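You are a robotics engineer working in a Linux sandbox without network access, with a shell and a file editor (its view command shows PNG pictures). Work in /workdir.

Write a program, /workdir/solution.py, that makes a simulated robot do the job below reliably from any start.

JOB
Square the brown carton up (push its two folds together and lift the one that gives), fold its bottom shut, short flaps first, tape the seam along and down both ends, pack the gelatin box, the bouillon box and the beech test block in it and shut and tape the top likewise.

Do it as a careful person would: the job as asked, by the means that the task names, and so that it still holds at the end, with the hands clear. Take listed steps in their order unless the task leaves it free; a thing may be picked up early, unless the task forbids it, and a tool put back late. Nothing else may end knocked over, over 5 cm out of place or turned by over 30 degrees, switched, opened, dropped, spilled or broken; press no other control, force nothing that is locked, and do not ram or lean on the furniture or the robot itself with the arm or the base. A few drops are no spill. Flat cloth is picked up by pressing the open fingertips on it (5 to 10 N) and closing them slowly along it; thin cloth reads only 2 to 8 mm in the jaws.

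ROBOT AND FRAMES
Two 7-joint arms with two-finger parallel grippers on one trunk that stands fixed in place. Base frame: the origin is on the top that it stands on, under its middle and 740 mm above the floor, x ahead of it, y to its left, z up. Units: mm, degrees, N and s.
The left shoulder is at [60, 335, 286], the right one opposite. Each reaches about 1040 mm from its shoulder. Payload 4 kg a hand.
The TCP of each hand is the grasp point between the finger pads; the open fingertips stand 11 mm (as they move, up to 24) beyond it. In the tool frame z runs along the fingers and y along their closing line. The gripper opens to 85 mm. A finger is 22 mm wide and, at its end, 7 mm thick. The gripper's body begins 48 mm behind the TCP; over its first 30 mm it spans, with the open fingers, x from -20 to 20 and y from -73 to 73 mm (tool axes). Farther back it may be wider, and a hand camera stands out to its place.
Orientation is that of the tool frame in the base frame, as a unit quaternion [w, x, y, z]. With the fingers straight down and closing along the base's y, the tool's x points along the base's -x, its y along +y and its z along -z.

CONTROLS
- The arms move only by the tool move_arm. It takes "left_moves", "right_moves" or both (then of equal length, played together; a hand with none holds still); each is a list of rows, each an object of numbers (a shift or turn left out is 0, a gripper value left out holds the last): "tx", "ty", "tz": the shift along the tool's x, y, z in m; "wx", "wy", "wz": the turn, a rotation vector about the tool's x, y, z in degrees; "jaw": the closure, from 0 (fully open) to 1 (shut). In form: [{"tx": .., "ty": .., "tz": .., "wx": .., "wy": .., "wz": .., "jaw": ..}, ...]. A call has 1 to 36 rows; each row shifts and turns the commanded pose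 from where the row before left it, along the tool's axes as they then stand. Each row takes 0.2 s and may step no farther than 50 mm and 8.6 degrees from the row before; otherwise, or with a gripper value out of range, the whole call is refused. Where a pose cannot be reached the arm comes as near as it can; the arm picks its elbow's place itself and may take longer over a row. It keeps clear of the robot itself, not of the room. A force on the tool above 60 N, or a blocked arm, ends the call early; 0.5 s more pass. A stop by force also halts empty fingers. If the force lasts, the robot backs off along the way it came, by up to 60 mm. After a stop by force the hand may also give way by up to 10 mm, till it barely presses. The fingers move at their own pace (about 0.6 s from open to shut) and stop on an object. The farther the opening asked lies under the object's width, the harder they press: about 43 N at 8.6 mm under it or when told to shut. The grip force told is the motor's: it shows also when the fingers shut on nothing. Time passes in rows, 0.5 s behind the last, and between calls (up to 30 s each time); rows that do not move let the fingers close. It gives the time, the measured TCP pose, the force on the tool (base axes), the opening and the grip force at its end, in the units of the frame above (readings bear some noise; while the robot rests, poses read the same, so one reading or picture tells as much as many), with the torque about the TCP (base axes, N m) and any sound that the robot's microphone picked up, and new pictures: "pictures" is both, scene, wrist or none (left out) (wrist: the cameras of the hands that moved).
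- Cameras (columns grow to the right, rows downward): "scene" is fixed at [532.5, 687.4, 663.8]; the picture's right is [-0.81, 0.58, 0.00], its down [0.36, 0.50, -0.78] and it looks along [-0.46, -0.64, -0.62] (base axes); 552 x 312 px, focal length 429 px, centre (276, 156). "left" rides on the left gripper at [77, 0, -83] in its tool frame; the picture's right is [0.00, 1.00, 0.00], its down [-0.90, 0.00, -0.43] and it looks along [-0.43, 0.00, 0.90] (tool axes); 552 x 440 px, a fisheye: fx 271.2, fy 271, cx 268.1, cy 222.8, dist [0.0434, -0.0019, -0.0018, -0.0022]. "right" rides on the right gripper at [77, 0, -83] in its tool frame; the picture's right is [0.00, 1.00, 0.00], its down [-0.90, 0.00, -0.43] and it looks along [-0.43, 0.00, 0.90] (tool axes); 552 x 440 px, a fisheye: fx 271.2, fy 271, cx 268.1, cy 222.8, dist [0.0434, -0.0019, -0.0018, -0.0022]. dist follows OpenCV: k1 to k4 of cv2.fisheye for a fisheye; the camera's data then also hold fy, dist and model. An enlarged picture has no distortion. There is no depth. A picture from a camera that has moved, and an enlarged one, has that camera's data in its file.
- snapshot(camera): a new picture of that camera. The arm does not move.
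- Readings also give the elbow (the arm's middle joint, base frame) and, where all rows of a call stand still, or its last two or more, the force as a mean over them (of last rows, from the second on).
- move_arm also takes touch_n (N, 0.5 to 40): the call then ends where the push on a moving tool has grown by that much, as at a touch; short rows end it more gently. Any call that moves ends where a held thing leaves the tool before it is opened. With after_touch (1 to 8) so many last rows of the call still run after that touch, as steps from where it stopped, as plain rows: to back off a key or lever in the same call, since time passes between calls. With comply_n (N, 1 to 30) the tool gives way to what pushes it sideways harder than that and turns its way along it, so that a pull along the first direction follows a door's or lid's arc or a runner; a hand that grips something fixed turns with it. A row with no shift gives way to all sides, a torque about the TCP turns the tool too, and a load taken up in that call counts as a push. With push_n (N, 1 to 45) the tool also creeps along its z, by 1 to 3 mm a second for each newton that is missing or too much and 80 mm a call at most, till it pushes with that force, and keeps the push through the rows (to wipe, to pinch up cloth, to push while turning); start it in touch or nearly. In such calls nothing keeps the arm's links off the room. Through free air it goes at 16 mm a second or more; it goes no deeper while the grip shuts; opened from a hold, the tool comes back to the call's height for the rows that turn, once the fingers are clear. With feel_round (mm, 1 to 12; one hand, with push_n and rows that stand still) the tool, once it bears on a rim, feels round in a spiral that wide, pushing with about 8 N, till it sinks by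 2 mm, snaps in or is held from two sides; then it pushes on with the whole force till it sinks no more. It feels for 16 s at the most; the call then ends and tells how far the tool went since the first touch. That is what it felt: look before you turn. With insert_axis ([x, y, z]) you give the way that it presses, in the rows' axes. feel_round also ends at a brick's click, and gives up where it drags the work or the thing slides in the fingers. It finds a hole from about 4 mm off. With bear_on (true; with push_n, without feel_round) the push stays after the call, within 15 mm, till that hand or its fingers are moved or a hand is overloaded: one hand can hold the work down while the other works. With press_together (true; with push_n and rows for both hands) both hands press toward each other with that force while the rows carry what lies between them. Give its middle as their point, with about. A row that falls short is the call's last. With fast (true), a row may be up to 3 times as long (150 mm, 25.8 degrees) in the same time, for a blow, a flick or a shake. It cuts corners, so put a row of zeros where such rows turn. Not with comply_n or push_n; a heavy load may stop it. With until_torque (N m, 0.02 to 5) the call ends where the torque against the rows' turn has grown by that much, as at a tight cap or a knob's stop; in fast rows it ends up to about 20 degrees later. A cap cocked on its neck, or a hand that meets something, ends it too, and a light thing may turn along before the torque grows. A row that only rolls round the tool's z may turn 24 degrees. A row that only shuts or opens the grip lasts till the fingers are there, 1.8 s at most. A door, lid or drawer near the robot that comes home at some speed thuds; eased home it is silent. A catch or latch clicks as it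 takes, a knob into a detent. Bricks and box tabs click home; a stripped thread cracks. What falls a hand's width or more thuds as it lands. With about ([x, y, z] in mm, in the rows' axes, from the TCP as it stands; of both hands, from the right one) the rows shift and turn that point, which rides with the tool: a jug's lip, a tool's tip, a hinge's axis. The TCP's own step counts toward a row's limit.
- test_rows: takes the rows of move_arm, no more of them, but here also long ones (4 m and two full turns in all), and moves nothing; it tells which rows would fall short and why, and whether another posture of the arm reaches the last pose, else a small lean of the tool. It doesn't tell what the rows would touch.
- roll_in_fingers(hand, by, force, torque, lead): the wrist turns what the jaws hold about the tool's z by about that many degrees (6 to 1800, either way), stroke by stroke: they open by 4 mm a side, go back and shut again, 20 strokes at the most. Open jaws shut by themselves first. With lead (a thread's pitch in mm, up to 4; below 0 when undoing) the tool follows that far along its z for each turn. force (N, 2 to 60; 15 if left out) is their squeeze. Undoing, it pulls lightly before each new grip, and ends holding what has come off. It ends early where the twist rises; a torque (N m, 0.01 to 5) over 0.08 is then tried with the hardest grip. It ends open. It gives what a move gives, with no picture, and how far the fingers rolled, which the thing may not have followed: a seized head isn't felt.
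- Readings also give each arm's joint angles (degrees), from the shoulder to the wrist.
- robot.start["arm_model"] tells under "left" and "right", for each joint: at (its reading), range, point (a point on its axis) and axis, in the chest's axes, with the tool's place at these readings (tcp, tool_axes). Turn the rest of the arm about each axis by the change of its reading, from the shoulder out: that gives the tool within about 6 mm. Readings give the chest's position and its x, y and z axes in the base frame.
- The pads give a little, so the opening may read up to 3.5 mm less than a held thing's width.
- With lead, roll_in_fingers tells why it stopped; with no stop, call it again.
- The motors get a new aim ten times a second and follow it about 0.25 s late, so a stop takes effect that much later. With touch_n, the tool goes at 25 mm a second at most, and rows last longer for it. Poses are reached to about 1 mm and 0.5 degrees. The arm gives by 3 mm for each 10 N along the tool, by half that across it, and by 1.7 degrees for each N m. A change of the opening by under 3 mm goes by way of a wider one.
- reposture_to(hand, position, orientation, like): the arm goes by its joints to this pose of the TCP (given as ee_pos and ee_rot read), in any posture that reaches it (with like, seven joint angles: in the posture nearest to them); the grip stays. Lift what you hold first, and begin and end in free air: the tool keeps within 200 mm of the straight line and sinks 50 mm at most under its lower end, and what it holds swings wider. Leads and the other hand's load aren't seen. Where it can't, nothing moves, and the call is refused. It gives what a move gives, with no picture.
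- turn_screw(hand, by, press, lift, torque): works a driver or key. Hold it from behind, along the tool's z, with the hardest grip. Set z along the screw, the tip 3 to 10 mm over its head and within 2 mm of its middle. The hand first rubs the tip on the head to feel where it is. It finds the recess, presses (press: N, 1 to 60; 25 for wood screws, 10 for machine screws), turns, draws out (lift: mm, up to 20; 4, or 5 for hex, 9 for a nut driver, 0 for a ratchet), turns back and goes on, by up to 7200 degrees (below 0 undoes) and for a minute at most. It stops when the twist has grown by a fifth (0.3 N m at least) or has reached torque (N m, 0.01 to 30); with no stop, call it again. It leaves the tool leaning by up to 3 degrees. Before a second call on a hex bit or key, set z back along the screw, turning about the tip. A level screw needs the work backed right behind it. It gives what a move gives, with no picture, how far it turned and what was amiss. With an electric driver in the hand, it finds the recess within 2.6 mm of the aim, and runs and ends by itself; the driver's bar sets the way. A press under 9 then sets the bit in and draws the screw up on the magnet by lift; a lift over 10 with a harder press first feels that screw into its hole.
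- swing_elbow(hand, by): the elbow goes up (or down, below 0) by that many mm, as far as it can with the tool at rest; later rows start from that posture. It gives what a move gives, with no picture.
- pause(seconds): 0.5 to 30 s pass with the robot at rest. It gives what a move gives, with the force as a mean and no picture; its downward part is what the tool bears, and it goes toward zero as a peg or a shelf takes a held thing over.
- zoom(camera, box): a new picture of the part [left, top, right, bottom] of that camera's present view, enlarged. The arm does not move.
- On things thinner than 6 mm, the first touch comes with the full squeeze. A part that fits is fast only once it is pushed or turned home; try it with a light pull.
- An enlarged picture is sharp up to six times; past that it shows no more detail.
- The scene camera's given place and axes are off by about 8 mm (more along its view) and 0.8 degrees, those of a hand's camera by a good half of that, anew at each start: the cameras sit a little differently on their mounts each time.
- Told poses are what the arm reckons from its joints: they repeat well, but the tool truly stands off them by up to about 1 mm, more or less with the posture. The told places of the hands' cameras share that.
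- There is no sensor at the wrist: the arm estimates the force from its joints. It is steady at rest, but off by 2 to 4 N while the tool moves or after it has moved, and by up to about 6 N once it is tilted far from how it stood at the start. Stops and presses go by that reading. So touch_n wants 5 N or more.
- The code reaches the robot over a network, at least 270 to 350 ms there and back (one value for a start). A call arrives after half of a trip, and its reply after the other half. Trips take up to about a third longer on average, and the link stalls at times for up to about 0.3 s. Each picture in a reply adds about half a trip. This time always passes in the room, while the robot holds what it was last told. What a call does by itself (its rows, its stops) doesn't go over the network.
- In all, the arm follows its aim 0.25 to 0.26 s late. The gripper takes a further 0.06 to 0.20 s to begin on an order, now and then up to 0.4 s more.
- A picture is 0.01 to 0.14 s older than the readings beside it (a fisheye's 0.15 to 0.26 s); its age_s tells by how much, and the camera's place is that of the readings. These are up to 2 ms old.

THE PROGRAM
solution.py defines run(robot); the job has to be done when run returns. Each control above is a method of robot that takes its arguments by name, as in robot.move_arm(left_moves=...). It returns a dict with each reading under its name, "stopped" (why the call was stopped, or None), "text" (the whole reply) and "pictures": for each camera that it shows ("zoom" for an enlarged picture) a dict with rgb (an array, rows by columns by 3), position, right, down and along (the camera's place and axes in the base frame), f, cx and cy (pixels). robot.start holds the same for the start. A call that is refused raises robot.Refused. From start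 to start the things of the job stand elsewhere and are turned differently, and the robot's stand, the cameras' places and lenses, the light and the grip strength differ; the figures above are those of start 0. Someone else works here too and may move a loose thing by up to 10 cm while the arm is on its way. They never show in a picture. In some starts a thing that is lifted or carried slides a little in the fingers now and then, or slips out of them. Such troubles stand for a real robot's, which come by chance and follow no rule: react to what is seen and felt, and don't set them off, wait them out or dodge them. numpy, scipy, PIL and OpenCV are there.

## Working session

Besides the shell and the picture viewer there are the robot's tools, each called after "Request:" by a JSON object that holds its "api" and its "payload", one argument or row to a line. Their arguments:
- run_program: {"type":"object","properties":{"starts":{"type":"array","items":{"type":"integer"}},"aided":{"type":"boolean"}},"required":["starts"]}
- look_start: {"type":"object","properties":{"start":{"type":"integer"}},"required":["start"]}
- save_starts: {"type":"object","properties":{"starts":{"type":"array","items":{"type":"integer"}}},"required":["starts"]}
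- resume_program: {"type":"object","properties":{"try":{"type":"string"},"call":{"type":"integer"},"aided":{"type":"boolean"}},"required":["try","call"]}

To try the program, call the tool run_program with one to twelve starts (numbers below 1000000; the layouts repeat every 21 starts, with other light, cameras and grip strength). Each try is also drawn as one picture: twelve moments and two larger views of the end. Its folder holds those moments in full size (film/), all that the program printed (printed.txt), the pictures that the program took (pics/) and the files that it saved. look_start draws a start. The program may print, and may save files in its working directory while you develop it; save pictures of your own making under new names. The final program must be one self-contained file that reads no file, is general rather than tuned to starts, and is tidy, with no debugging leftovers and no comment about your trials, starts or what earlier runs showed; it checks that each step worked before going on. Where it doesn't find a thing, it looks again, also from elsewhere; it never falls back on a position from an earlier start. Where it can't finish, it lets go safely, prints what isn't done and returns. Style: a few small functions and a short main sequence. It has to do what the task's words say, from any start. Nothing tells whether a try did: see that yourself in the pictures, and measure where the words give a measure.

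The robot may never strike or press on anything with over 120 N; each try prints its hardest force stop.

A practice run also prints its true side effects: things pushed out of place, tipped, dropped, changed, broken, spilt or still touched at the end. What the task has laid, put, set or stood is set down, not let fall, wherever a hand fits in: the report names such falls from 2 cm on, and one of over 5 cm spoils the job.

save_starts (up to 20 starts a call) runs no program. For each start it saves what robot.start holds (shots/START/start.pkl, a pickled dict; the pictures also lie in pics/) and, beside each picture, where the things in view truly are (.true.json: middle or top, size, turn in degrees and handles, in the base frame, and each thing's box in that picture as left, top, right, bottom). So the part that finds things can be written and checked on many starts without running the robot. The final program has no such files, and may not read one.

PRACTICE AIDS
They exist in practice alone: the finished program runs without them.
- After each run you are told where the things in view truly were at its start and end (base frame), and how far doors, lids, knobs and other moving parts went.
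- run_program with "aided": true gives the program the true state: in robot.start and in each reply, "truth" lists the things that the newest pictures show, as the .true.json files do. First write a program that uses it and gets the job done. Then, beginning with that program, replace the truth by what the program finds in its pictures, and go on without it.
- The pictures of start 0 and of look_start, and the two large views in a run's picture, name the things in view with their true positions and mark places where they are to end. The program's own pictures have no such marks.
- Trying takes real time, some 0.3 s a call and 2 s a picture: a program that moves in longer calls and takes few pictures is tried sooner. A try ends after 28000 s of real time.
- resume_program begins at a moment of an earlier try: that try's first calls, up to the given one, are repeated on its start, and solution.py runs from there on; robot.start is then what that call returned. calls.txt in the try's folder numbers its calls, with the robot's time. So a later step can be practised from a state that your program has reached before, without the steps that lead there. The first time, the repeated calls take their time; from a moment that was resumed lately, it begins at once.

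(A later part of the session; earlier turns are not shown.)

Request:
{"api": "run_program", "payload": {
  "starts": [0,3,12,2],
  "aided": true
}}

```text
start 0: the program ran to its end; ended at 1336 s after 442 calls; force stops 0; side effects: none; picture: runs/053_start0/film.png
truly, at the start (base frame, mm): brown carton middle [142.0, 80.0, 2.0], turned 90.0 degrees; gelatin box middle [57.0, -193.0, 15.0], turned -5.0 degrees; brown carton inside top [187.0, 80.0, 79.0], turned 90.0 degrees; bouillon box middle [163.0, -244.0, 16.0], turned 6.0 degrees; beech test block middle [262.0, -197.0, 18.0], turned 138.0 degrees; brown carton front bottom flap middle [231.0, 80.0, 2.0], turned to 0.0 degrees (shut 90.0, open 0.0); brown carton back bottom flap middle [231.0, 230.0, 11.0], turned to 0.0 degrees (shut 90.0, open 0.0); brown carton left bottom flap middle [227.0, 45.0, 8.0], turned to 0.0 degrees (shut 90.0, open 0.0); brown carton right bottom flap middle [227.0, 265.0, 4.0], turned to -0.0 degrees (shut 90.0, open 0.0)
truly, at the end (base frame, mm): brown carton middle [231.0, -166.0, 52.0], turned -180.0 degrees; brown carton back top flap middle [230.0, -50.0, 103.0], turned to 90.2 degrees (shut 90.0, open 0.0); brown carton front top flap middle [231.0, -128.0, 103.0], turned to 90.3 degrees (shut 90.0, open 0.0); brown carton left top flap middle [304.0, -88.0, 99.0], turned to 90.0 degrees (shut 90.0, open 0.0); brown carton right top flap middle [157.0, -90.0, 99.0], turned to 90.0 degrees (shut 90.0, open 0.0); brown carton back wall middle [230.0, -12.0, 52.0], turned to 90.0 degrees (shut 90.0, open 0.0); brown carton left wall middle [342.0, -88.0, 52.0], turned to 90.0 degrees (shut 90.0, open 0.0)
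truly, parts that move: brown carton front bottom flap turns from 90 (shut) to 0 (open) degrees: 0 at the start, -0.3 to 90.3 on the way, 90 at the end; brown carton back bottom flap turns from 90 (shut) to 0 (open) degrees: 0 at the start, 0 to 90.3 on the way, 90 at the end; brown carton left bottom flap turns from 90 (shut) to 0 (open) degrees: 0 at the start, 0 to 164.4 on the way, 89.7 at the end; brown carton right bottom flap turns from 90 (shut) to 0 (open) degrees: -0 at the start, -0 to 162.6 on the way, 89.7 at the end; brown carton back wall turns from 90 (shut) to 0 (open) degrees: 178 at the start, 45 to 178 on the way, 90 at the end; brown carton left wall turns from 90 (shut) to 0 (open) degrees: 2 at the start, 2 to 135 on the way, 90 at the end; brown carton right wall turns from 90 (shut) to 0 (open) degrees: 2 at the start, 2 to 135 on the way, 90 at the end; brown carton back top flap turns from 90 (shut) to 0 (open) degrees: 0 at the start, -75.6 to 90.3 on the way, 90.2 at the end
reached 18 call 441 clock 1335 real 1958

start 3: the program ran to its end; ended at 1321 s after 419 calls; force stops 0; side effects: none; picture: runs/053_start3/film.png
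truly, at the start (base frame, mm): brown carton middle [44.0, 157.0, 2.0], turned 135.0 degrees; gelatin box middle [281.0, -80.0, 15.0], turned -57.0 degrees; brown carton inside top [75.0, 189.0, 79.0], turned 135.0 degrees; bouillon box middle [110.0, -178.0, 16.0], turned 50.0 degrees; beech test block middle [321.0, 47.0, 18.0], turned -176.0 degrees; brown carton left bottom flap middle [129.0, 192.0, 8.0], turned to 0.0 degrees (shut 90.0, open 0.0); brown carton left wall middle [69.0, 132.0, 8.0], turned to 2.0 degrees (shut 90.0, open 0.0)
truly, at the end (base frame, mm): brown carton middle [233.0, -165.0, 52.0], turned -179.0 degrees; brown carton front top flap middle [233.0, -127.0, 103.0], turned to 90.3 degrees (shut 90.0, open 0.0); brown carton back top flap middle [231.0, -49.0, 103.0], turned to 90.2 degrees (shut 90.0, open 0.0); brown carton left top flap middle [305.0, -86.0, 99.0], turned to 90.0 degrees (shut 90.0, open 0.0); brown carton right top flap middle [158.0, -89.0, 99.0], turned to 90.0 degrees (shut 90.0, open 0.0); brown carton back wall middle [230.0, -11.0, 52.0], turned to 90.1 degrees (shut 90.0, open 0.0); brown carton left wall middle [344.0, -86.0, 52.0], turned to 89.9 degrees (shut 90.0, open 0.0)
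truly, parts that move: brown carton left bottom flap turns from 90 (shut) to 0 (open) degrees: 0 at the start, 0 to 163.2 on the way, 89.7 at the end; brown carton left wall turns from 90 (shut) to 0 (open) degrees: 2 at the start, 2 to 135 on the way, 89.9 at the end; brown carton front bottom flap turns from 90 (shut) to 0 (open) degrees: 0 at the start, -0.1 to 90.3 on the way, 90 at the end; brown carton left top flap turns from 90 (shut) to 0 (open) degrees: 0 at the start, 0 to 162.1 on the way, 90 at the end; brown carton back bottom flap turns from 90 (shut) to 0 (open) degrees: 0 at the start, 0 to 90.3 on the way, 90 at the end; brown carton front top flap turns from 90 (shut) to 0 (open) degrees: 0 at the start, -77.3 to 90.3 on the way, 90.3 at the end; brown carton back top flap turns from 90 (shut) to 0 (open) degrees: 0 at the start, -75.6 to 90.3 on the way, 90.2 at the end; brown carton back wall turns from 90 (shut) to 0 (open) degrees: 178 at the start, 45 to 178 on the way, 90.1 at the end
reached 18 call 419 clock 1321 real 1945

start 12: the program ran to its end; ended at 1664 s after 557 calls; force stops 0; side effects: none; picture: runs/053_start12/film.png
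truly, at the start (base frame, mm): brown carton middle [99.0, 123.0, 2.0], turned 123.0 degrees; gelatin box middle [85.0, -157.0, 15.0], turned 148.0 degrees; brown carton inside top [137.0, 147.0, 79.0], turned 123.0 degrees; bouillon box middle [300.0, -28.0, 16.0], turned 61.0 degrees; beech test block middle [194.0, -123.0, 18.0], turned 129.0 degrees; brown carton left bottom flap middle [190.0, 140.0, 8.0], turned to 0.0 degrees (shut 90.0, open 0.0); brown carton front bottom flap middle [174.0, 172.0, 2.0], turned to 0.0 degrees (shut 90.0, open 0.0); brown carton left wall middle [119.0, 94.0, 8.0], turned to 2.0 degrees (shut 90.0, open 0.0); brown carton back bottom flap middle [92.0, 297.0, 11.0], turned to 0.0 degrees (shut 90.0, open 0.0)
truly, at the end (base frame, mm): brown carton middle [239.0, -164.0, 52.0], turned -175.0 degrees; brown carton front top flap middle [236.0, -126.0, 103.0], turned to 90.5 degrees (shut 90.0, open 0.0); brown carton back top flap middle [230.0, -48.0, 103.0], turned to 90.4 degrees (shut 90.0, open 0.0); brown carton left top flap middle [307.0, -81.0, 98.0], turned to 92.1 degrees (shut 90.0, open 0.0); brown carton right top flap middle [160.0, -93.0, 98.0], turned to 92.5 degrees (shut 90.0, open 0.0); brown carton back wall middle [227.0, -10.0, 52.0], turned to 89.9 degrees (shut 90.0, open 0.0); brown carton left wall middle [345.0, -78.0, 52.0], turned to 90.1 degrees (shut 90.0, open 0.0)
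truly, parts that move: brown carton left bottom flap turns from 90 (shut) to 0 (open) degrees: 0 at the start, 0 to 164.6 on the way, 89.7 at the end; brown carton front bottom flap turns from 90 (shut) to 0 (open) degrees: 0 at the start, -0.3 to 90.3 on the way, 90 at the end; brown carton left wall turns from 90 (shut) to 0 (open) degrees: 2 at the start, 2 to 135 on the way, 90.1 at the end; brown carton back bottom flap turns from 90 (shut) to 0 (open) degrees: 0 at the start, 0 to 90.3 on the way, 90 at the end; brown carton left top flap turns from 90 (shut) to 0 (open) degrees: 0 at the start, 0 to 161.7 on the way, 92.1 at the end; brown carton back wall turns from 90 (shut) to 0 (open) degrees: 178 at the start, 45 to 178 on the way, 89.9 at the end; brown carton front top flap turns from 90 (shut) to 0 (open) degrees: 0 at the start, -76.7 to 90.5 on the way, 90.5 at the end; brown carton back top flap turns from 90 (shut) to 0 (open) degrees: 0 at the start, -75.3 to 90.5 on the way, 90.4 at the end
Trying again: a move ended early (stopped (right hand): the arm was blocked (forearm on something outside); the commanded pose is now the measured one).
Trying again: a move ended early (out of reach).
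reached 18 call 556 clock 1663 real 2354

start 2: the program ran to its end; ended at 300 s after 92 calls; force stops 0; side effects: none; picture: runs/053_start2/film.png
truly, at the start (base frame, mm): brown carton middle [164.0, -35.0, 2.0], turned -85.0 degrees; gelatin box middle [317.0, 240.0, 15.0], turned 72.0 degrees; brown carton inside top [120.0, -39.0, 79.0], turned -85.0 degrees; bouillon box middle [62.0, 139.0, 16.0], turned 95.0 degrees; beech test block middle [119.0, 230.0, 18.0], turned 38.0 degrees; carton leaflet middle [514.0, -6.0, 133.0], turned -89.0 degrees; brown carton front top flap middle [253.0, -27.0, 2.0], turned to 0.0 degrees (shut 90.0, open 0.0); brown carton left top flap middle [246.0, 8.0, 8.0], turned to 0.0 degrees (shut 90.0, open 0.0); brown carton back top flap middle [266.0, -176.0, 11.0], turned to 0.0 degrees (shut 90.0, open 0.0); brown carton left wall middle [161.0, 0.0, 8.0], turned to 2.0 degrees (shut 90.0, open 0.0); brown carton back wall middle [177.0, -184.0, 11.0], turned to 178.0 degrees (shut 90.0, open 0.0); brown carton left bottom flap middle [76.0, -8.0, 8.0], turned to 0.0 degrees (shut 90.0, open 0.0)
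truly, at the end (base frame, mm): brown carton middle [164.0, -35.0, 2.0], turned -85.0 degrees; gelatin box middle [432.0, 272.0, 15.0], turned -45.0 degrees; brown carton inside top [120.0, -39.0, 79.0], turned -85.0 degrees; bouillon box middle [-33.0, 224.0, 16.0], turned -135.0 degrees; beech test block middle [119.0, 230.0, 18.0], turned 38.0 degrees; brown carton left bottom flap middle [76.0, -8.0, 8.0], turned to 0.0 degrees (shut 90.0, open 0.0); brown carton front bottom flap middle [76.0, -43.0, 2.0], turned to 0.0 degrees (shut 90.0, open 0.0); brown carton left wall middle [161.0, 0.0, 8.0], turned to 2.0 degrees (shut 90.0, open 0.0); brown carton left top flap middle [246.0, 8.0, 8.0], turned to 0.0 degrees (shut 90.0, open 0.0); brown carton front top flap middle [253.0, -27.0, 2.0], turned to 0.0 degrees (shut 90.0, open 0.0)
truly, parts that move: brown carton front top flap turns from 90 (shut) to 0 (open) degrees: 0 at the start, 0 to 0 on the way, 0 at the end; brown carton left top flap turns from 90 (shut) to 0 (open) degrees: 0 at the start, 0 to 0 on the way, 0 at the end; brown carton back top flap turns from 90 (shut) to 0 (open) degrees: 0 at the start, 0 to 0 on the way, 0 at the end; brown carton left wall turns from 90 (shut) to 0 (open) degrees: 2 at the start, 2 to 2 on the way, 2 at the end; brown carton back wall turns from 90 (shut) to 0 (open) degrees: 178 at the start, 178 to 178 on the way, 178 at the end; brown carton left bottom flap turns from 90 (shut) to 0 (open) degrees: 0 at the start, 0 to 0 on the way, 0 at the end; brown carton back bottom flap turns from 90 (shut) to 0 (open) degrees: 0 at the start, 0 to 0 on the way, 0 at the end; brown carton front bottom flap turns from 90 (shut) to 0 (open) degrees: 0 at the start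, 0 to 0 on the way, 0 at the end
Trying again: the bouillon box left the fingers.
FAILED 2 move the bouillon box out of the way Failed('no arm can reach a flap to pin')
reached 2 call 92 clock 299 real 358
```

View /workdir/runs/053_start0/film.png

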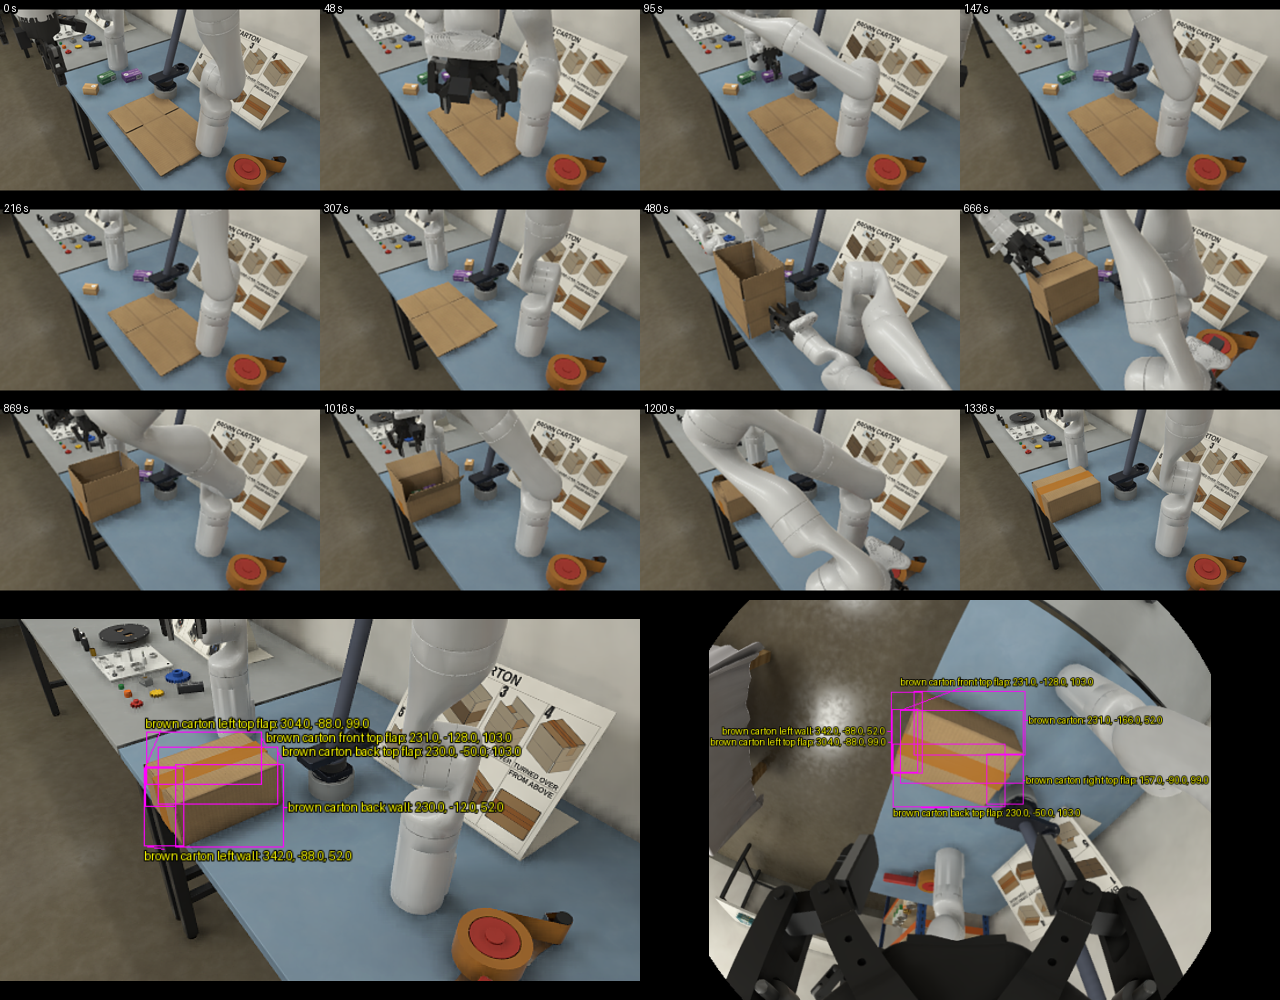

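```bash
cd /workdir; grep -h -A1 SHUT runs/053*/log.txt | sed -E 's/np.float64//g; s/([0-9]\.[0-9]{2})[0-9]+/\1/g; s/ +/ /g' | grep -v '^--'; for s in 0 3 12; do echo "start $s rips/snaps:" $(sed -n '/STEP 10/,/STEP 11/p' runs/053_start$s/log.txt | grep -oE 'rip|snap' | uniq -c) / $(sed -n '/STEP 17/,$p' runs/053_start$s/log.txt | grep -oE 'rip|snap' | uniq -c); done; grep -h heard runs/053*/log.txt | grep -vE 'rip|snap' | cut -c1-140; grep -B7 -A3 MISHAP runs/053_start12/log.txt | sed -E 's/ +/ /g' | cut -c1-200; echo; sed -n '/STEP 2/,/MISHAP/p' runs/053_start2/log.txt | sed -E 's/ +/ /g' | cut -c1-170 | tail -14; tail -12 runs/053_start2/log.txt | cut -c1-150
```

```text
SHUT [239.5 -78. ] 5.5 [89.2 90. 90. ] had [240. -89.] -0.75 ((0.98), (0.00))
 true [241.8 -79.3] 6.00 [88.6 90.1 89.3]
SHUT [228.5 -87. ] -0.75 [89.8 90. 90. ] had [232.5 -88.5] -0.75 ((0.98), (0.00))
 true [232.5 -89. ] -1.00 [89.9 89.7 89.3]
SHUT [230.5 -87.5] 2.5 [89.2 90. 90. ] had [232. -91.5] 2.0 ((0.99), (0.01))
 true [232.9 -90. ] 2.0 [88.8 89.9 89.6]
SHUT [226. -86.] 4.75 [89.8 90. 89. ] had [229. -94.] 0.25 ((0.99), (0.00))
 true [228.5 -87.3] 4.99 [89.8 90.1 88.4]
SHUT [229.5 -87. ] 4.75 [89.8 90. 89. ] had [231. -87.] 5.0 ((0.99), (0.01))
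 true [232.5 -87.3] 4.99 [89.8 90.7 90.3]
SHUT [234.5 -85. ] 1.25 [90.5 90. 90. ] had [237.5 -88. ] 1.25 ((0.98), (0.01))
 true [237.8 -87. ] 1.0 [89.1 89.8 89.9]
SHUT [225. -87.] 0.50 [90.2 90. 90. ] had [230.5 -84.5] 0.50 ((0.98), (0.01))
 true [229.7 -87. ] 0.99 [90. 89.8 89.6]
start 0 rips/snaps: 8 rip 1 snap / 13 rip 1 snap 1 rip 1 snap 1 rip 1 snap
start 3 rips/snaps: 13 rip 1 snap / 12 rip 1 snap 1 rip 1 snap
start 12 rips/snaps: 12 rip 1 snap / 1 rip 1 snap 1 rip 1 snap 1 rip 1 snap 3 rip 1 snap 12 rip 1 snap 1 rip 1 snap
see carton [386, 387] ok=True q=[0.9, 0.01] 0.4s at [231. -88.5] -0.2 [ 90.5 0. -30.5] ERR [1.1 0.5] -1.2 true form [ 89.8 0. -37.8]
 #388 t=1140 l[311.8 -88.6 69.9] F[-1 -1 0] w=25.2/0 r[145.7 -92.8 70. ] F[ 3 -2 3] w=25.6/0
 #389 t=1144 l[279.1 -89.5 134.4] F[1 1 1] w=25.2/0 r[178.8 -92. 133.8] F[-1 0 0] w=25.2/0
 #390 t=1146 l[278.9 -89.6 233.3] F[1 1 0] w=25.2/0 r[178.3 -91.9 233.5] F[-3 1 2] w=25.2/0
 #391 t=1148 l[279.9 -89.5 233.1] F[1 2 0] w=42.4/0 r[178.3 -91.9 233.4] F[-3 1 2] w=42.4/0
 #392 t=1154 hop r[220 65 439] q=[ -70 26 -140 134 -41 -6 51] off=3 
 #393 t=1157 hop r[252 48 490] q=[ -84 27 -145 128 -47 7 28] off=59 stopped (right hand): the arm was blocked (forearm on something outside); the commanded pose is now the measured one
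MISHAP a move ended early (stopped (right hand): the arm was blocked (forearm on something outside); the commanded pose is now the measured one). fold_flaps bend_flaps approach reach travel <genexpr> 
 #394 t=1160 l[294. -89.5 302.6] F[0 1 1] w=42.4/0 hardest press of base, trunk or arm so far: 53 N stops so far: 1
 #395 t=1162 r[250.2 48.7 490.1] F[-2 2 0] w=42.4/0 the right forearm leant on something, up to 64 N hardest press of base, trunk or arm so far: 64 N stops so far: 2 stopped in row 3 (right hand): the
 #396 t=1168 hop l[350 420 380] q=[ -84 34 -111 93 -148 -98 109] off=2 
--
 #464 t=1398 l[135.7 -92.5 254.2] F[-4 0 -4] w=22.0/34 hardest press of base, trunk or arm so far: 64 N stops so far: 2
 #465 t=1401 l[136.7 -92.1 297.8] F[-4 0 -5] w=22.0/32 heard: snap, rip, rip hardest press of base, trunk or arm so far: 64 N stops so far: 2
 #466 t=1403 l[146.6 -91.9 320.7] F[ 2 2 -1] w=22.0/33 heard: rip hardest press of base, trunk or arm so far: 64 N stops so far: 2
 #467 t=1405 l[156.3 -92.7 320. ] F[0 1 6] w=22.0/33 hardest press of base, trunk or arm so far: 64 N stops so far: 2
 #468 t=1408 l[202.1 -92.7 319.8] F[1 2 4] w=22.0/32 hardest press of base, trunk or arm so far: 64 N stops so far: 2
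 #469 t=1411 l[251.6 -91.9 319.7] F[-1 1 8] w=22.0/33 heard: snap hardest press of base, trunk or arm so far: 64 N stops so far: 2
 #470 t=1413 l[251.7 -91.5 365.4] F[ 2 1 -4] w=22.0/33 left hand out of reach, approached as far as the arm can: row 6 (row 6: the arm would meet hardest press of base, trunk or arm so far: 64 N stops
MISHAP a move ended early (out of reach). tape_seam start shift move
 #471 t=1414 r[296. -98.1 117.8] F[-2 -2 9] w=87.2/3 hardest press of base, trunk or arm so far: 64 N stops so far: 2
 #472 t=1415 r[ 300.8 -104. 124.9] F[ 0 -2 2] w=85.2/0 hardest press of base, trunk or arm so far: 64 N stops so far: 2 stopped in row 3 (right hand): the held thing left the tool; the commanded pose 
 #473 t=1417 r[ 328.6 -127.9 170.1] F[-2 0 -1] w=85.2/0 hardest press of base, trunk or arm so far: 64 N stops so far: 2

STEP 2 move the bouillon box out of the way: call 38 clock 124 real 171
 #39 t=133 hop l[350 420 380] q=[-121 -19 -75 93 -19 92 1] off=2 
 #40 t=135 l[349.9 420.3 380.1] F[-1 0 -1] w=85.3/0 r[ 349.9 -420. 380.2] F[ 2 -2 2] w=85.3/0
 #41 t=142 hop r[ 394 -182 339] q=[-30 13 -65 94 11 77 -14] off=2 
 #42 t=146 hop r[ 61 140 142] q=[ 58 44 -54 95 39 62 -27] off=2 
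see bouillon box [43] ok=True q=[0.9, 0.0] 0.1s at [ 62.5 139. ] -86.5 [] ERR [0. 0.5] -1.5 true form []
 #44 t=148 r[ 61.2 139.6 141.8] F[ 3 1 -1] w=78.5/0
 #45 t=154 r[ 61.9 138.6 31.5] F[ 1 -1 -1] w=77.9/0
 #46 t=156 r[ 62.3 138.4 32.6] F[ 1 1 -1] w=50.0/0
 #47 t=157 r[ 62.2 138.4 32.5] F[ 1 1 -1] w=46.2/0
 #48 t=159 r[ 62.3 138.5 32.7] F[1 1 0] w=44.9/4
 #49 t=161 r[ 62.3 138.5 32.8] F[2 0 2] w=44.5/8
 #50 t=163 r[ 62.3 139.7 138.1] F[ 1 0 -1] w=40.5/0 stopped in row 6 (right hand): the held thing left the tool; the commanded pose is now the
MISHAP the bouillon box left the fingers. set_aside shift_item pick_up shift move check_hold
  File "solution.py", line 1020, in set_aside
    if in_the_way(item, item.pose, work_zone(scene)):
                                   ~~~~~~~~~^^^^^^^
  File "solution.py", line 973, in work_zone
    hand = carried(np.array(pinning(carton, *way_to_pin(scene.arms, carton))[:3]), hand_balls(0)).reshape(-1, 4)
                                             ~~~~~~~~~~^^^^^^^^^^^^^^^^^^^^
  File "solution.py", line 1129, in way_to_pin
    return first((way for way in ways if arms.can(fold_hands(carton)[1], pinning(carton, *way), 0)), "a flap to pin")
  File "solution.py", line 912, in first
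    raise Failed(f"no arm can reach {what}")
<run_path>.Failed: no arm can reach a flap to pin
```

```bash
cd /workdir; wc -l src/*.py; cat src/g_main.py; ls runs | tail -12
```

```text
  122 src/a_geometry.py
  356 src/b_motion.py
  107 src/c_vision.py
   98 src/d_things.py
  216 src/e_scene.py
  508 src/f_job.py
   72 src/g_main.py
  120 src/z_dev.py
 1599 total
# ---------------------------------------------------------------- the job

def steps(scene):
    yield "find the things", Scene.survey
    for item in scene.items:
        yield f"move the {item.name} out of the way", partial(set_aside, item=item)
    yield "bring the carton within reach", drag_into_place
    yield "push the carton open", push_open
    yield "square it up", square_up
    yield "stand it bottom up", stand_on_its_top
    yield "turn it for taping", slide_to_site
    yield "fold the bottom shut", fold_flaps
    yield "tape the bottom", tape_seam
    yield "turn the carton over", turn_upright
    yield "open the top wide", spread_long_flaps
    for item in scene.items:
        yield f"pack the {item.name}", partial(pack, item=item)
    yield "fold the top shut", fold_flaps
    yield "tape the top", tape_seam


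def let_go(scene):
    """Draws empty hands back, returns what a hand holds to where it took it, and rests the arms."""
    arms = scene.arms
    for h in HANDS:
        if h not in arms.held:
            if arms.reply[h + "_finger_force"] > 2.5:
                arms.set_opening([h], min(85, arms.opening(h) + 12))
            with suppress(Failed):
                arms.shift([h], -70 * arms.aim[h][:3, 2], step=10)
    arms.rest(*HANDS)
    for h, (thing, _) in list(arms.held.items()):
        put_down(scene, h, thing.pose)
    arms.rest(*HANDS)


def recover(scene):
    """Lets go, looks where everything is, and puts right what has strayed."""
    let_go(scene)
    if scene.site is not None:
        scene.find_all([picture for h in HANDS for picture in scene.look_round(h)])
        for item in scene.items:
            if item in scene.arms.things:
                set_aside(scene, item)
        if scene.carton.stance != "lying" and scene.carton.form[2] < 70:
            slide_to_site(scene, 2)


def attempt(scene, step, tries=4):
    """Does a step, and begins it anew after a mishap."""
    for k in range(tries):
        try:
            if k:
                recover(scene)
            return step(scene)
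        except (Failed, scene.robot.Refused) as mishap:
            if k == tries - 1:
                raise
            print(f"Trying again: {mishap}.")


def run(robot):
    scene = Scene(robot)
    to_do = list(steps(scene))
    try:
        while to_do:
            attempt(scene, to_do[0][1])
            del to_do[0]
    except (Failed, robot.Refused) as mishap:
        print(f"Gave up: {mishap}. Not done: {'; '.join(name for name, _ in to_do)}.")
    with suppress(Failed, robot.Refused):
        let_go(scene)
048_start0
049_start3
050_start0
050_start12
050_start2
050_start3
051_start0
052_start0
053_start0
053_start12
053_start2
053_start3
```

```bash
cd /workdir; sed -n 1,420p src/f_job.py
```

```text
# ---------------------------------------------------------------- picking and placing

OVER_FLAPS = 200


def from_above(T, height=110):
    return [shifted(T, height * Z), T]


def first(options, what):
    for option in options:
        return option
    raise Failed(f"no arm can reach {what}")


def carry(arms, h, A, B, height=110):
    """Down to A, up again, across, and down to B."""
    return from_above(A) + arms.swing(h, shifted(A, height * Z), shifted(B, height * Z)) + [B]


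def pick_up(scene, thing, h, grip, width, way=from_above):
    """Takes a thing in a posture that suits the way that the hand is to go from the grip's pose."""
    arms = scene.arms
    path = scene.approach(thing, lambda: {h: way(thing.pose @ grip)})[h]
    arms.set_opening([h], min(85, width + 32))
    if not arms.move({h: path[:2]}, step=10, touch_n=12):
        raise Failed(f"the fingers came down on something at the {thing.name}")
    if thing is scene.gun:
        arms.set_opening([h], 0)
    else:
        arms.close_gently(h, width)
    if not arms.grips(h) or not -6 < arms.opening(h) - width < 4:
        raise Failed(f"the fingers missed the {thing.name}")
    arms.held[h] = thing, grip
    arms.shift([h], 110 * Z, step=20)


def put_down(scene, h, goal, height=110):
    arms = scene.arms
    thing, grip = arms.held[h]
    arms.reach({h: from_above(goal @ grip, height)})
    if not arms.move({h: shifted(goal @ grip, 22 * Z)}, step=10, touch_n=12):
        arms.move({h: shifted(goal @ grip, height * Z)}, step=20)
        raise Failed(f"the {thing.name} came down on something")
    arms.move({h: shifted(goal @ grip, -6 * Z)}, step=3, touch_n=7)
    thing.pose = goal
    del arms.held[h]
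    arms.set_opening([h], arms.opening(h) + 8)
    arms.shift([h], height * Z, step=20)


def item_grips(arms, item, T, leans, depth, room=8, carton_pose=None):
    """The hands and grips with which the item can be taken at T, also with the open carton at carton_pose."""
    boxes = [thing.box() for thing in arms.standing() if thing is not item]
    if carton_pose is not None:
        boxes.append((shifted(carton_pose, 90 * Z), np.array([110, 121, 90]) + room / 2))
    for lean, h, out in itertools.product(leans, HANDS[::1 if T[1, 3] > 0 else -1], (X, -X)):
        grip = pose((item.size[2] + 20 - depth) * Z, leaning(out, lean))
        hand = carried(T @ grip, hand_balls(item.size[1] + 12))
        if all(box_gap(hand, *box) > -3 for box in boxes) and arms.can(h, from_above(T @ grip), room):
            yield h, grip


def work_zone(scene):
    """Boxes round the parts of the bench that the carton and the hands will sweep before the packing is done."""
    carton, site = copy(scene.carton), pose(scene.site[:3, 3])
    zone = [spanning(site, [-138, -138, 0], [138, 138, 0])]
    if carton.stance != "upright":
        zone += [spanning(site, [0, -135, 0], [155, 135, 0]), spanning(site, [-45, -600, 0], [140, 600, 0])]
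    if carton.stance == "lying":
        zone += [(T, carton.bounds()[1] + 15) for start in (carton.pose, scene.flat_place) for T in sliding(scene, start)]
        if carton.form[0] <= 18:
            carton.pose = scene.flat_place
        hand = carried(np.array(pinning(carton, *way_to_pin(scene.arms, carton))[:3]), hand_balls(0)).reshape(-1, 4)
        zone += [(lying_at(x, y, 0), np.full(3, min(r, 28) + 12)) for x, y, z, r in hand if z - r < 37]
    return zone


def in_the_way(item, T, zone, margin=0):
    return any(within(carried(T, item.shape), box, margin).any() for box in zone)


def free_places(scene, item, radius):
    """Places for the item outside the work zone and a hand's width from other things, those near the site first."""
    zone = work_zone(scene) + [(T, half + [25, 40, 0]) for T, half in (t.box() for t in scene.arms.standing() if t is not item)]
    spots = GRID[::2, ::2][(scene.open_bench & (norm(GRID - scene.site[:3, 3], axis=2) < radius))[::2, ::2]]
    spots = spots[within(spots, scene.bench, -36) & ~np.any([within(spots, box, 25) for box in zone], 0)]
    for p, yaw in itertools.product(sorted(spots, key=lambda p: norm(p - scene.site[:3, 3])), range(0, 180, 45)):
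        T = lying_at(*p[:2], yaw)
        if not in_the_way(item, T, zone, 5) and scene.arms.room(carried(T, item.balls())) > 10:
            yield T


def ways_to_pack(scene, item, T, carton_pose, room):
    """The hands, grips and slots that take the item from T into the carton, with the hand's camera over its middle."""
    for h, grip in item_grips(scene.arms, item, T, (0, 10, -10), 14, room, carton_pose):
        slot = shifted(item.slot, 7 * Z) @ lying_at(0, 0, 180 * (grip[0, 0] < 0))
        if scene.arms.can(h, carry(scene.arms, h, T @ grip, carton_pose @ slot @ grip, OVER_FLAPS), room):
            yield h, grip, slot


def shift_item(scene, item, places):
    """Takes the item to the first of the places that a hand can carry it to."""
    arms = scene.arms
    arms.rest(*HANDS)
    grips = list(item_grips(arms, item, item.pose, (0, 20, -20, 35), 20))
    goals = (place @ lying_at(0, 0, yaw) for place in places for yaw in (0, 180))
    h, grip, goal = first(((h, grip, goal) for goal in goals for h, grip in grips if arms.can(h, [goal @ grip], 18)
                           and arms.can(h, carry(arms, h, item.pose @ grip, goal @ grip))), f"a free place for the {item.name}")
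    pick_up(scene, item, h, grip, item.size[1], lambda T: carry(arms, h, T, goal @ grip))
    put_down(scene, h, goal)
    scene.find(item, [scene.picture(h)])


def places_to_pack_from(scene, item, carton_pose):
    return (T for T in free_places(scene, item, 470) if any(ways_to_pack(scene, item, T, carton_pose, 15)))


def set_aside(scene, item):
    """Takes an item out of the carton's way, if possible to where it can be packed from."""
    if in_the_way(item, item.pose, work_zone(scene)):
        in_reach = (T for T in free_places(scene, item, 950) if any(item_grips(scene.arms, item, T, (0, 20), 20, 40, scene.site)))
        shift_item(scene, item, itertools.chain(places_to_pack_from(scene, item, scene.site), in_reach))


def pack(scene, item):
    arms, carton = scene.arms, scene.carton
    arms.rest(*HANDS)
    if not any(ways_to_pack(scene, item, item.pose, carton.pose, 3)):
        shift_item(scene, item, places_to_pack_from(scene, item, carton.pose))
    h, grip, slot = first(ways_to_pack(scene, item, item.pose, carton.pose, 3), f"the {item.name}")
    pick_up(scene, item, h, grip, item.size[1], lambda T: carry(arms, h, T, carton.pose @ slot @ grip, OVER_FLAPS))
    scene.approach(carton, lambda: {h: from_above(carton.pose @ slot @ grip, OVER_FLAPS)})
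    put_down(scene, h, carton.pose @ slot, OVER_FLAPS)
    arms.things.remove(item)


# ---------------------------------------------------------------- setting the carton up

def sliding(scene, start):
    """The flat carton's way to its place. It turns with the fingers only while it slides, so a short way gets a detour."""
    detour = max(0, 80 - apart(start, scene.flat_place)[0]) * SIDE[scene.gun_hand] * Y
    return [shifted(between(start, scene.flat_place, k / 4), detour * sin(45 * k)) for k in range(5)]


def drag_into_place(scene):
    """Slides the flat carton under the fingertips to where both hands reach its folds."""
    arms, carton = scene.arms, scene.carton

    def way(grip):
        return from_above(carton.pose @ grip, 170) + [T @ grip for T in sliding(scene, carton.pose)[1:]]

    for slack in (1, 1.2, 1.5, 2.5):
        if near(carton.pose, scene.flat_place, 14 * slack, 4 * slack):
            return
        arms.rest(*HANDS)
        grips = [pose([x, 0, 14], leaning(out, 0)) for x in (0, -60, 60) for out in (X, -X, Y, -Y)]
        h, grip = first(((h, grip) for grip in grips for h in HANDS if arms.can(h, way(grip))), "the flat carton")
        path = scene.approach(carton, lambda: {h: way(grip)})[h]
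        arms.move({h: shifted(path[1], 18 * Z)})
        arms.move({h: path[1]}, step=4)
        arms.move({h: path[2:]}, step=10, angle=3)
        arms.shift([h], 100 * Z)
        carton.pose = scene.flat_place
        scene.look_at_carton()
    raise Failed("the flat carton does not follow the fingers")


def against(point, out, lean, depth, forward):
    """Shut fingers whose flank touches point from the side out, depth above their tips, the wrist tipped ahead."""
    ahead = unit(X - out * out[0])
    R = leaning(out, lean)
    R = axes(R[:, 2] * cos(forward) - ahead * sin(forward), R[:, 0])
    return pose(point - R @ [-11, 0, 22 - depth], R)


def at_low_fold(carton, angle, push):
    """The hand that backs the fold which stays on the bench, while the walls stand at this angle."""
    e, late = carton.pose[:3, 0], max(0, angle - 50)
    return against(carton.low_fold() + (push - BOARD * sin(angle)) * e + (5 + late / 5) * Z, -e, 0.7 * late, 0, 32 + late / 4)


def at_high_fold(carton, angle, push=0):
    """The hand on the fold that gives: under it with the fingers' flank, and past upright with their tips."""
    e = carton.pose[:3, 0]
    foot = carton.low_fold() + (LENGTH - push) * e + BOARD * Z
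    along, normal = cos(angle) * e + sin(angle) * Z, sin(angle) * e - cos(angle) * Z
    lean, depth = np.interp(angle, [0, 40], [0, 10]), np.interp(angle, [2, 20, 45], [0.4, 8, 14])
    T = against(foot + WIDTH * along + BOARD * normal, e, lean, depth, 32)
    return T if angle < 90 else touching(foot + (WIDTH - 18) * along + BOARD * normal, T[:3, :3], -normal)


def fold_hands(carton):
    """The hand for the fold that gives, and the hand for the other fold."""
    return HANDS[::1 if carton.pose[1, 0] > 0 else -1]


def push_open(scene):
    """Pushes the two folds together and lifts the one that gives."""
    arms, carton = scene.arms, scene.carton
    if carton.form[0] > 18:
        return
    drag_into_place(scene)
    (lifter, stopper), low, high = fold_hands(carton), partial(at_low_fold, carton), partial(at_high_fold, carton)
    arms.set_opening(HANDS, 0)
    paths = scene.approach(carton, lambda: {stopper: from_above(low(2, -15), 90) + [low(55, 0), low(88, 0)],
                                            lifter: from_above(high(2, -15), 90) + [high(55), high(88)]})
    arms.move({h: path[:2] for h, path in paths.items()}, step=20)
    arms.move({stopper: low(2, 12), lifter: high(2, 14)}, step=3)
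    arms.move({lifter: [high(10, 13), high(20, 11)]}, step=3)
    sweep = [(a, np.interp(a, [20, 55], [3, 0])) for a in np.r_[20:88:16j]] + [(a, 0) for a in np.r_[80:22:9j]] + [(22, -15)]
    arms.move({stopper: [low(*place) for place in sweep], lifter: [high(*place) for place in sweep]}, step=14)
    arms.shift(HANDS, 90 * Z)
    carton.open_to(33)
    scene.look_at_carton()
    if carton.form[0] <= 18:
        raise Failed("the fold did not give")


def pinning(carton, swing, lean):
    """The path on which the fingertips pin a lower flap to the bench. They come from ahead, or from swing further round."""
    e, ahead = carton.pose[:3, 0], carton.pose[:3, 1] * np.sign(carton.pose[0, 1])
    R = leaning(e * sin(swing) - ahead * cos(swing), -lean)
    T = touching(carton.low_fold() + 98 * e + np.copysign(112, cos(swing)) * ahead + BOARD * Z, R, -Z)
    return [shifted(T, 8 * Z - 50 * R[:, 2]), shifted(T, 8 * Z)] + 3 * [shifted(T, -7 * Z)]


def way_to_pin(arms, carton):
    ways = (0, 52), (152, 58), (152, 62), (152, 65), (160, 65)
    return first((way for way in ways if arms.can(fold_hands(carton)[1], pinning(carton, *way), 0)), "a flap to pin")


def square_up(scene):
    """Pins a flap to the bench and takes the walls past upright, as they spring back."""
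    arms, carton = scene.arms, scene.carton
    if carton.form[0] > 72:
        return
    (lifter, pinner), high = fold_hands(carton), partial(at_high_fold, carton)
    arms.set_opening(HANDS, 0)
    way = way_to_pin(arms, carton)
    paths = scene.approach(carton, lambda: {pinner: pinning(carton, *way),
                                            lifter: from_above(high(carton.form[0] - 6, -15), 90) + [high(55), high(88), high(135)]})
    arms.move({h: path[:2] for h, path in paths.items()}, step=20)
    arms.move({pinner: paths[pinner][2]}, step=3)
    arms.move({lifter: [high(a) for a in np.linspace(carton.form[0] - 6, 127, 20)]})
    arms.move({lifter: [high(a) for a in range(129, 144, 2)]}, touch_n=10)
    arms.move({lifter: [high(a) for a in np.linspace(128, 70, 9)] + [high(70, -20)]})
    arms.move({lifter: shifted(arms.aim[lifter], 60 * Z), pinner: paths[pinner][1]}, step=12)
    arms.move({pinner: paths[pinner][0]})
    carton.open_to(80)
    scene.look_at_carton()
    if carton.form[0] <= 72:
        raise Failed("the carton does not stay open")


def roll_over(scene, grasp, half, start, end, goal, stance):
    """Holds the carton between both hands at grasp, rolls it about the line between them and sets it down at goal.

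    start and end tell where the hands' cameras point: 0 is ahead, 90 up and 180 back.
    """
    arms, carton = scene.arms, scene.carton

    def hand(h, angle, gap):
        out, camera, lean = SIDE[h] * Y, X * cos(angle) + Z * sin(angle), 15 * cos(angle)
        R = axes(-out * cos(lean) - camera * sin(lean), camera)
        return pose(out * (half + gap + 11 * abs(sin(lean))) - 22.5 * R[:, 2], R)

    def plan():
        point, yaw = carried(carton.pose, grasp[None])[0], (bearing(carton.pose[:3, 0]) + 45) % 90 - 45
        frame = pose(point, turn(Z, yaw))
        corners = carried(inv(frame) @ carton.pose, carton.solids(carton.form).reshape(-1, 3))
        paths = {h: [frame @ hand(h, start, gap) for gap in (45, 10, -8)] for h in HANDS}
        for share in np.linspace(0, 1, abs(end - start) // 6):
            low = (corners @ turn(Y, (start - end) * share).T).min(0)
            x, y, _ = point + (goal - point) * share
            x = max(x + 55 * sin(180 * share ** 0.8), 92 - low[0])
            frame = pose([x, y, 12 - low[2]], turn(Z, yaw * (1 - share)))
            for h in HANDS:
                paths[h].append(frame @ hand(h, start + (end - start) * share, -8))
        return paths

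    arms.set_opening(HANDS, 25)
    paths = scene.approach(carton, plan)
    arms.move({h: path[:2] for h, path in paths.items()})
    arms.move({h: path[2] for h, path in paths.items()}, step=4)
    if (arms.give("left") - arms.give("right"))[1] < 6:
        raise Failed("the hands do not feel the carton between them")
    arms.move({h: path[3:] for h, path in paths.items()}, step=12)
    arms.shift(HANDS, -16 * Z, step=3, touch_n=7)
    arms.move({h: shifted(arms.aim[h], 55 * SIDE[h] * Y) for h in HANDS}, step=6)
    centre = turn(Y, start - end) @ (carton.box()[0][:3, 3] - carried(carton.pose, grasp[None])[0]) + goal
    carton.pose = lying_at(*centre[:2], 90 * round(bearing(carton.pose[:3, 0]) / 90))
    carton.stance, carton.form = stance, np.array([90.0, 0, 0])
    scene.look_at_carton()
    if abs(carton.form[2]) > 35:
        raise Failed("the carton does not stand with its open flaps up")


def stand_on_its_top(scene):
    angles, x = ((0, 90), 222) if scene.carton.pose[0, 1] < 0 else ((90, 0), 250)
    roll_over(scene, np.array([0, 22, 102]), LENGTH / 2 + BOARD, *angles, x * X, "inverted")


def turn_upright(scene):
    half = LENGTH / 2 if abs(scene.site[1, 0]) > 0.5 else WIDTH / 2
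    roll_over(scene, 98 * Z, half + BOARD, 180, 0, scene.site[:3, 3], "upright")


def slide_to_site(scene, slack=1):
    """Takes the standing carton by a long flap and slides it round till it stands as the site does."""
    arms, carton = scene.arms, scene.carton

    def way(grip):
        return from_above(carton.pose @ grip, 70) + [
            shifted(between(carton.pose, scene.site, k / 10), 3 * (k < 10) * Z) @ grip for k in range(1, 11)]

    for _ in range(3):
        if apart(carton.pose, scene.site)[1] > 110:
            carton.pose = carton.pose @ lying_at(0, 0, 180)
        if near(carton.pose, scene.site, 12 * slack, 5 * slack):
            return
        h = OTHER[scene.gun_hand]
        arms.rest(scene.gun_hand)
        arms.set_opening([h], 45)
        grips = [pose([0, 77 * side, carton.rim], turn(X, side * carton.form[2])) @ pose(63 * Z, leaning(out, 0))
                 for side in (-1, 1) for out in (X, -X)]
        grip = first((grip for grip in grips if arms.can(h, way(grip))), "the carton's flap")
        path = scene.approach(carton, lambda: {h: way(grip)})[h]
        arms.move({h: path[:2]}, step=20)
        arms.set_opening([h], 0)
        arms.move({h: path[2:]}, step=15, angle=5)
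        arms.set_opening([h], 45)
        arms.shift([h], 70 * Z)
        carton.pose = scene.site
        scene.look_at_carton()
    raise Failed("the carton does not turn with the hand")


# ---------------------------------------------------------------- flaps and tape

def on_flaps(scene, kind, angles, inside=False):
    """Paths on which the fingertips of the two hands follow a pair of flaps through these angles."""
    carton, paths = scene.carton, {}
    axis, half, drop, radius, lean, thick = {"short": (X, LENGTH / 2, BOARD, 55, 12, 4),
                                             "long": (Y, WIDTH / 2, 0, 50, 20, 1)}[kind]
    toward_gun_hand = np.sign((carton.pose[:3, :3] @ axis) @ [1, SIDE[scene.gun_hand], 0])
    for h, out in ((OTHER[scene.gun_hand], -toward_gun_hand * axis), (scene.gun_hand, toward_gun_hand * axis)):
        paths[h] = []
        for a in angles:
            along, normal = Z * cos(a) - out * sin(a), out * cos(a) + Z * sin(a)
            R = leaning(out, np.interp(a, [-30, 25, 100, 150], [0, lean, lean, 0]))
            point = half * out + (carton.rim - drop) * Z + radius * along + (0 if inside else thick) * normal
            paths[h].append(carton.pose @ touching(point, R, normal if inside else -normal))
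    return paths


def bend_flaps(scene, kind, start, end, back):
    """Bends a pair of flaps from start to end and follows them back. Returns False if they jam on the way."""
    arms, inside = scene.arms, end < start

    def sweep(a, b):
        return on_flaps(scene, kind, np.linspace(a, b, int(abs(b - a) / 8) + 2), inside)

    arms.set_opening(HANDS, 25 if kind == "short" else 42)
    paths = scene.approach(scene.carton, lambda: {
        h: from_above(shifted(path[0], (0 if inside else 25) * path[0][:3, 0] * [1, 1, 0]), 70) + path
        for h, path in sweep(start, end).items()})
    free = arms.move(paths, step=20, touch_n=18)
    if free:
        arms.move(sweep(end, back))
    arms.move({h: shifted(arms.aim[h], (scene.carton.rim + 130 - arms.aim[h][2, 3]) * Z) for h in HANDS}, step=20)
    return free


def spread_long_flaps(scene):
    if not bend_flaps(scene, "long", scene.carton.form[2] + 20, -80, -30):
        raise Failed("the long flaps do not bend outward")
    scene.carton.form[2] = -40
    scene.look_at_carton()


def fold_flaps(scene):
    """Overbends the short flaps so that they stay level, then creases the long ones over them."""
    carton = scene.carton
    if carton.form[2] > 15:
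        spread_long_flaps(scene)
    bend_flaps(scene, "short", min(carton.form[1], 60) - 5, 168, 85)
    carton.form[1] = 90
    if not bend_flaps(scene, "long", carton.form[2] - 12, 91, 30):
        raise Failed("the long flaps jam on the short ones")
    carton.form[2] = 45
    scene.look_at_carton()


class Taping:
    """Poses and moves of the hand with the tape gun. Places are the roller's, from the middle of the seam."""

    END = LENGTH / 2 + BOARD + Gun.ROLLER_RADIUS
    DOWN, PUSH = -52, 8

    def __init__(self, scene, grip):
        self.arms, self.h, self.carton = scene.arms, scene.gun_hand, scene.carton
        self.hold, self.offset = inv(Gun.ROLLER) @ grip, np.zeros(3)

    def seam(self):
        return self.carton.pose @ pose((self.carton.rim + 2.5) * Z + self.offset)

    def tool(self, x, z, tilt, force=0 * Z):
        """The aim at which the roller presses with that force, as the arm gives."""
        roller = self.seam() @ pose([x, 0, z], axes(Y, Z * sin(tilt) - X * cos(tilt)))
        T, force = roller @ self.hold, self.carton.pose[:3, :3] @ force
        lever = roller[:3, 3] - T[:3, 3]
        return shifted(T, 0.45 * force + 3e-5 * np.cross(np.cross(lever, force), lever))

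    def outline(self):
        return [self.tool(*place) for place in (
            (-self.END - 14, 50, -22), (-self.END - 14, self.DOWN, -22), (-self.END, 12, -22), (-5, 12, -22),
            (0, 12, -22), (self.END, 12, 15), (self.END, self.DOWN, 15), (self.END, self.DOWN, -8), (self.END + 40, 20, 0))]

    def press(self, x, z, tilt, normal):
```

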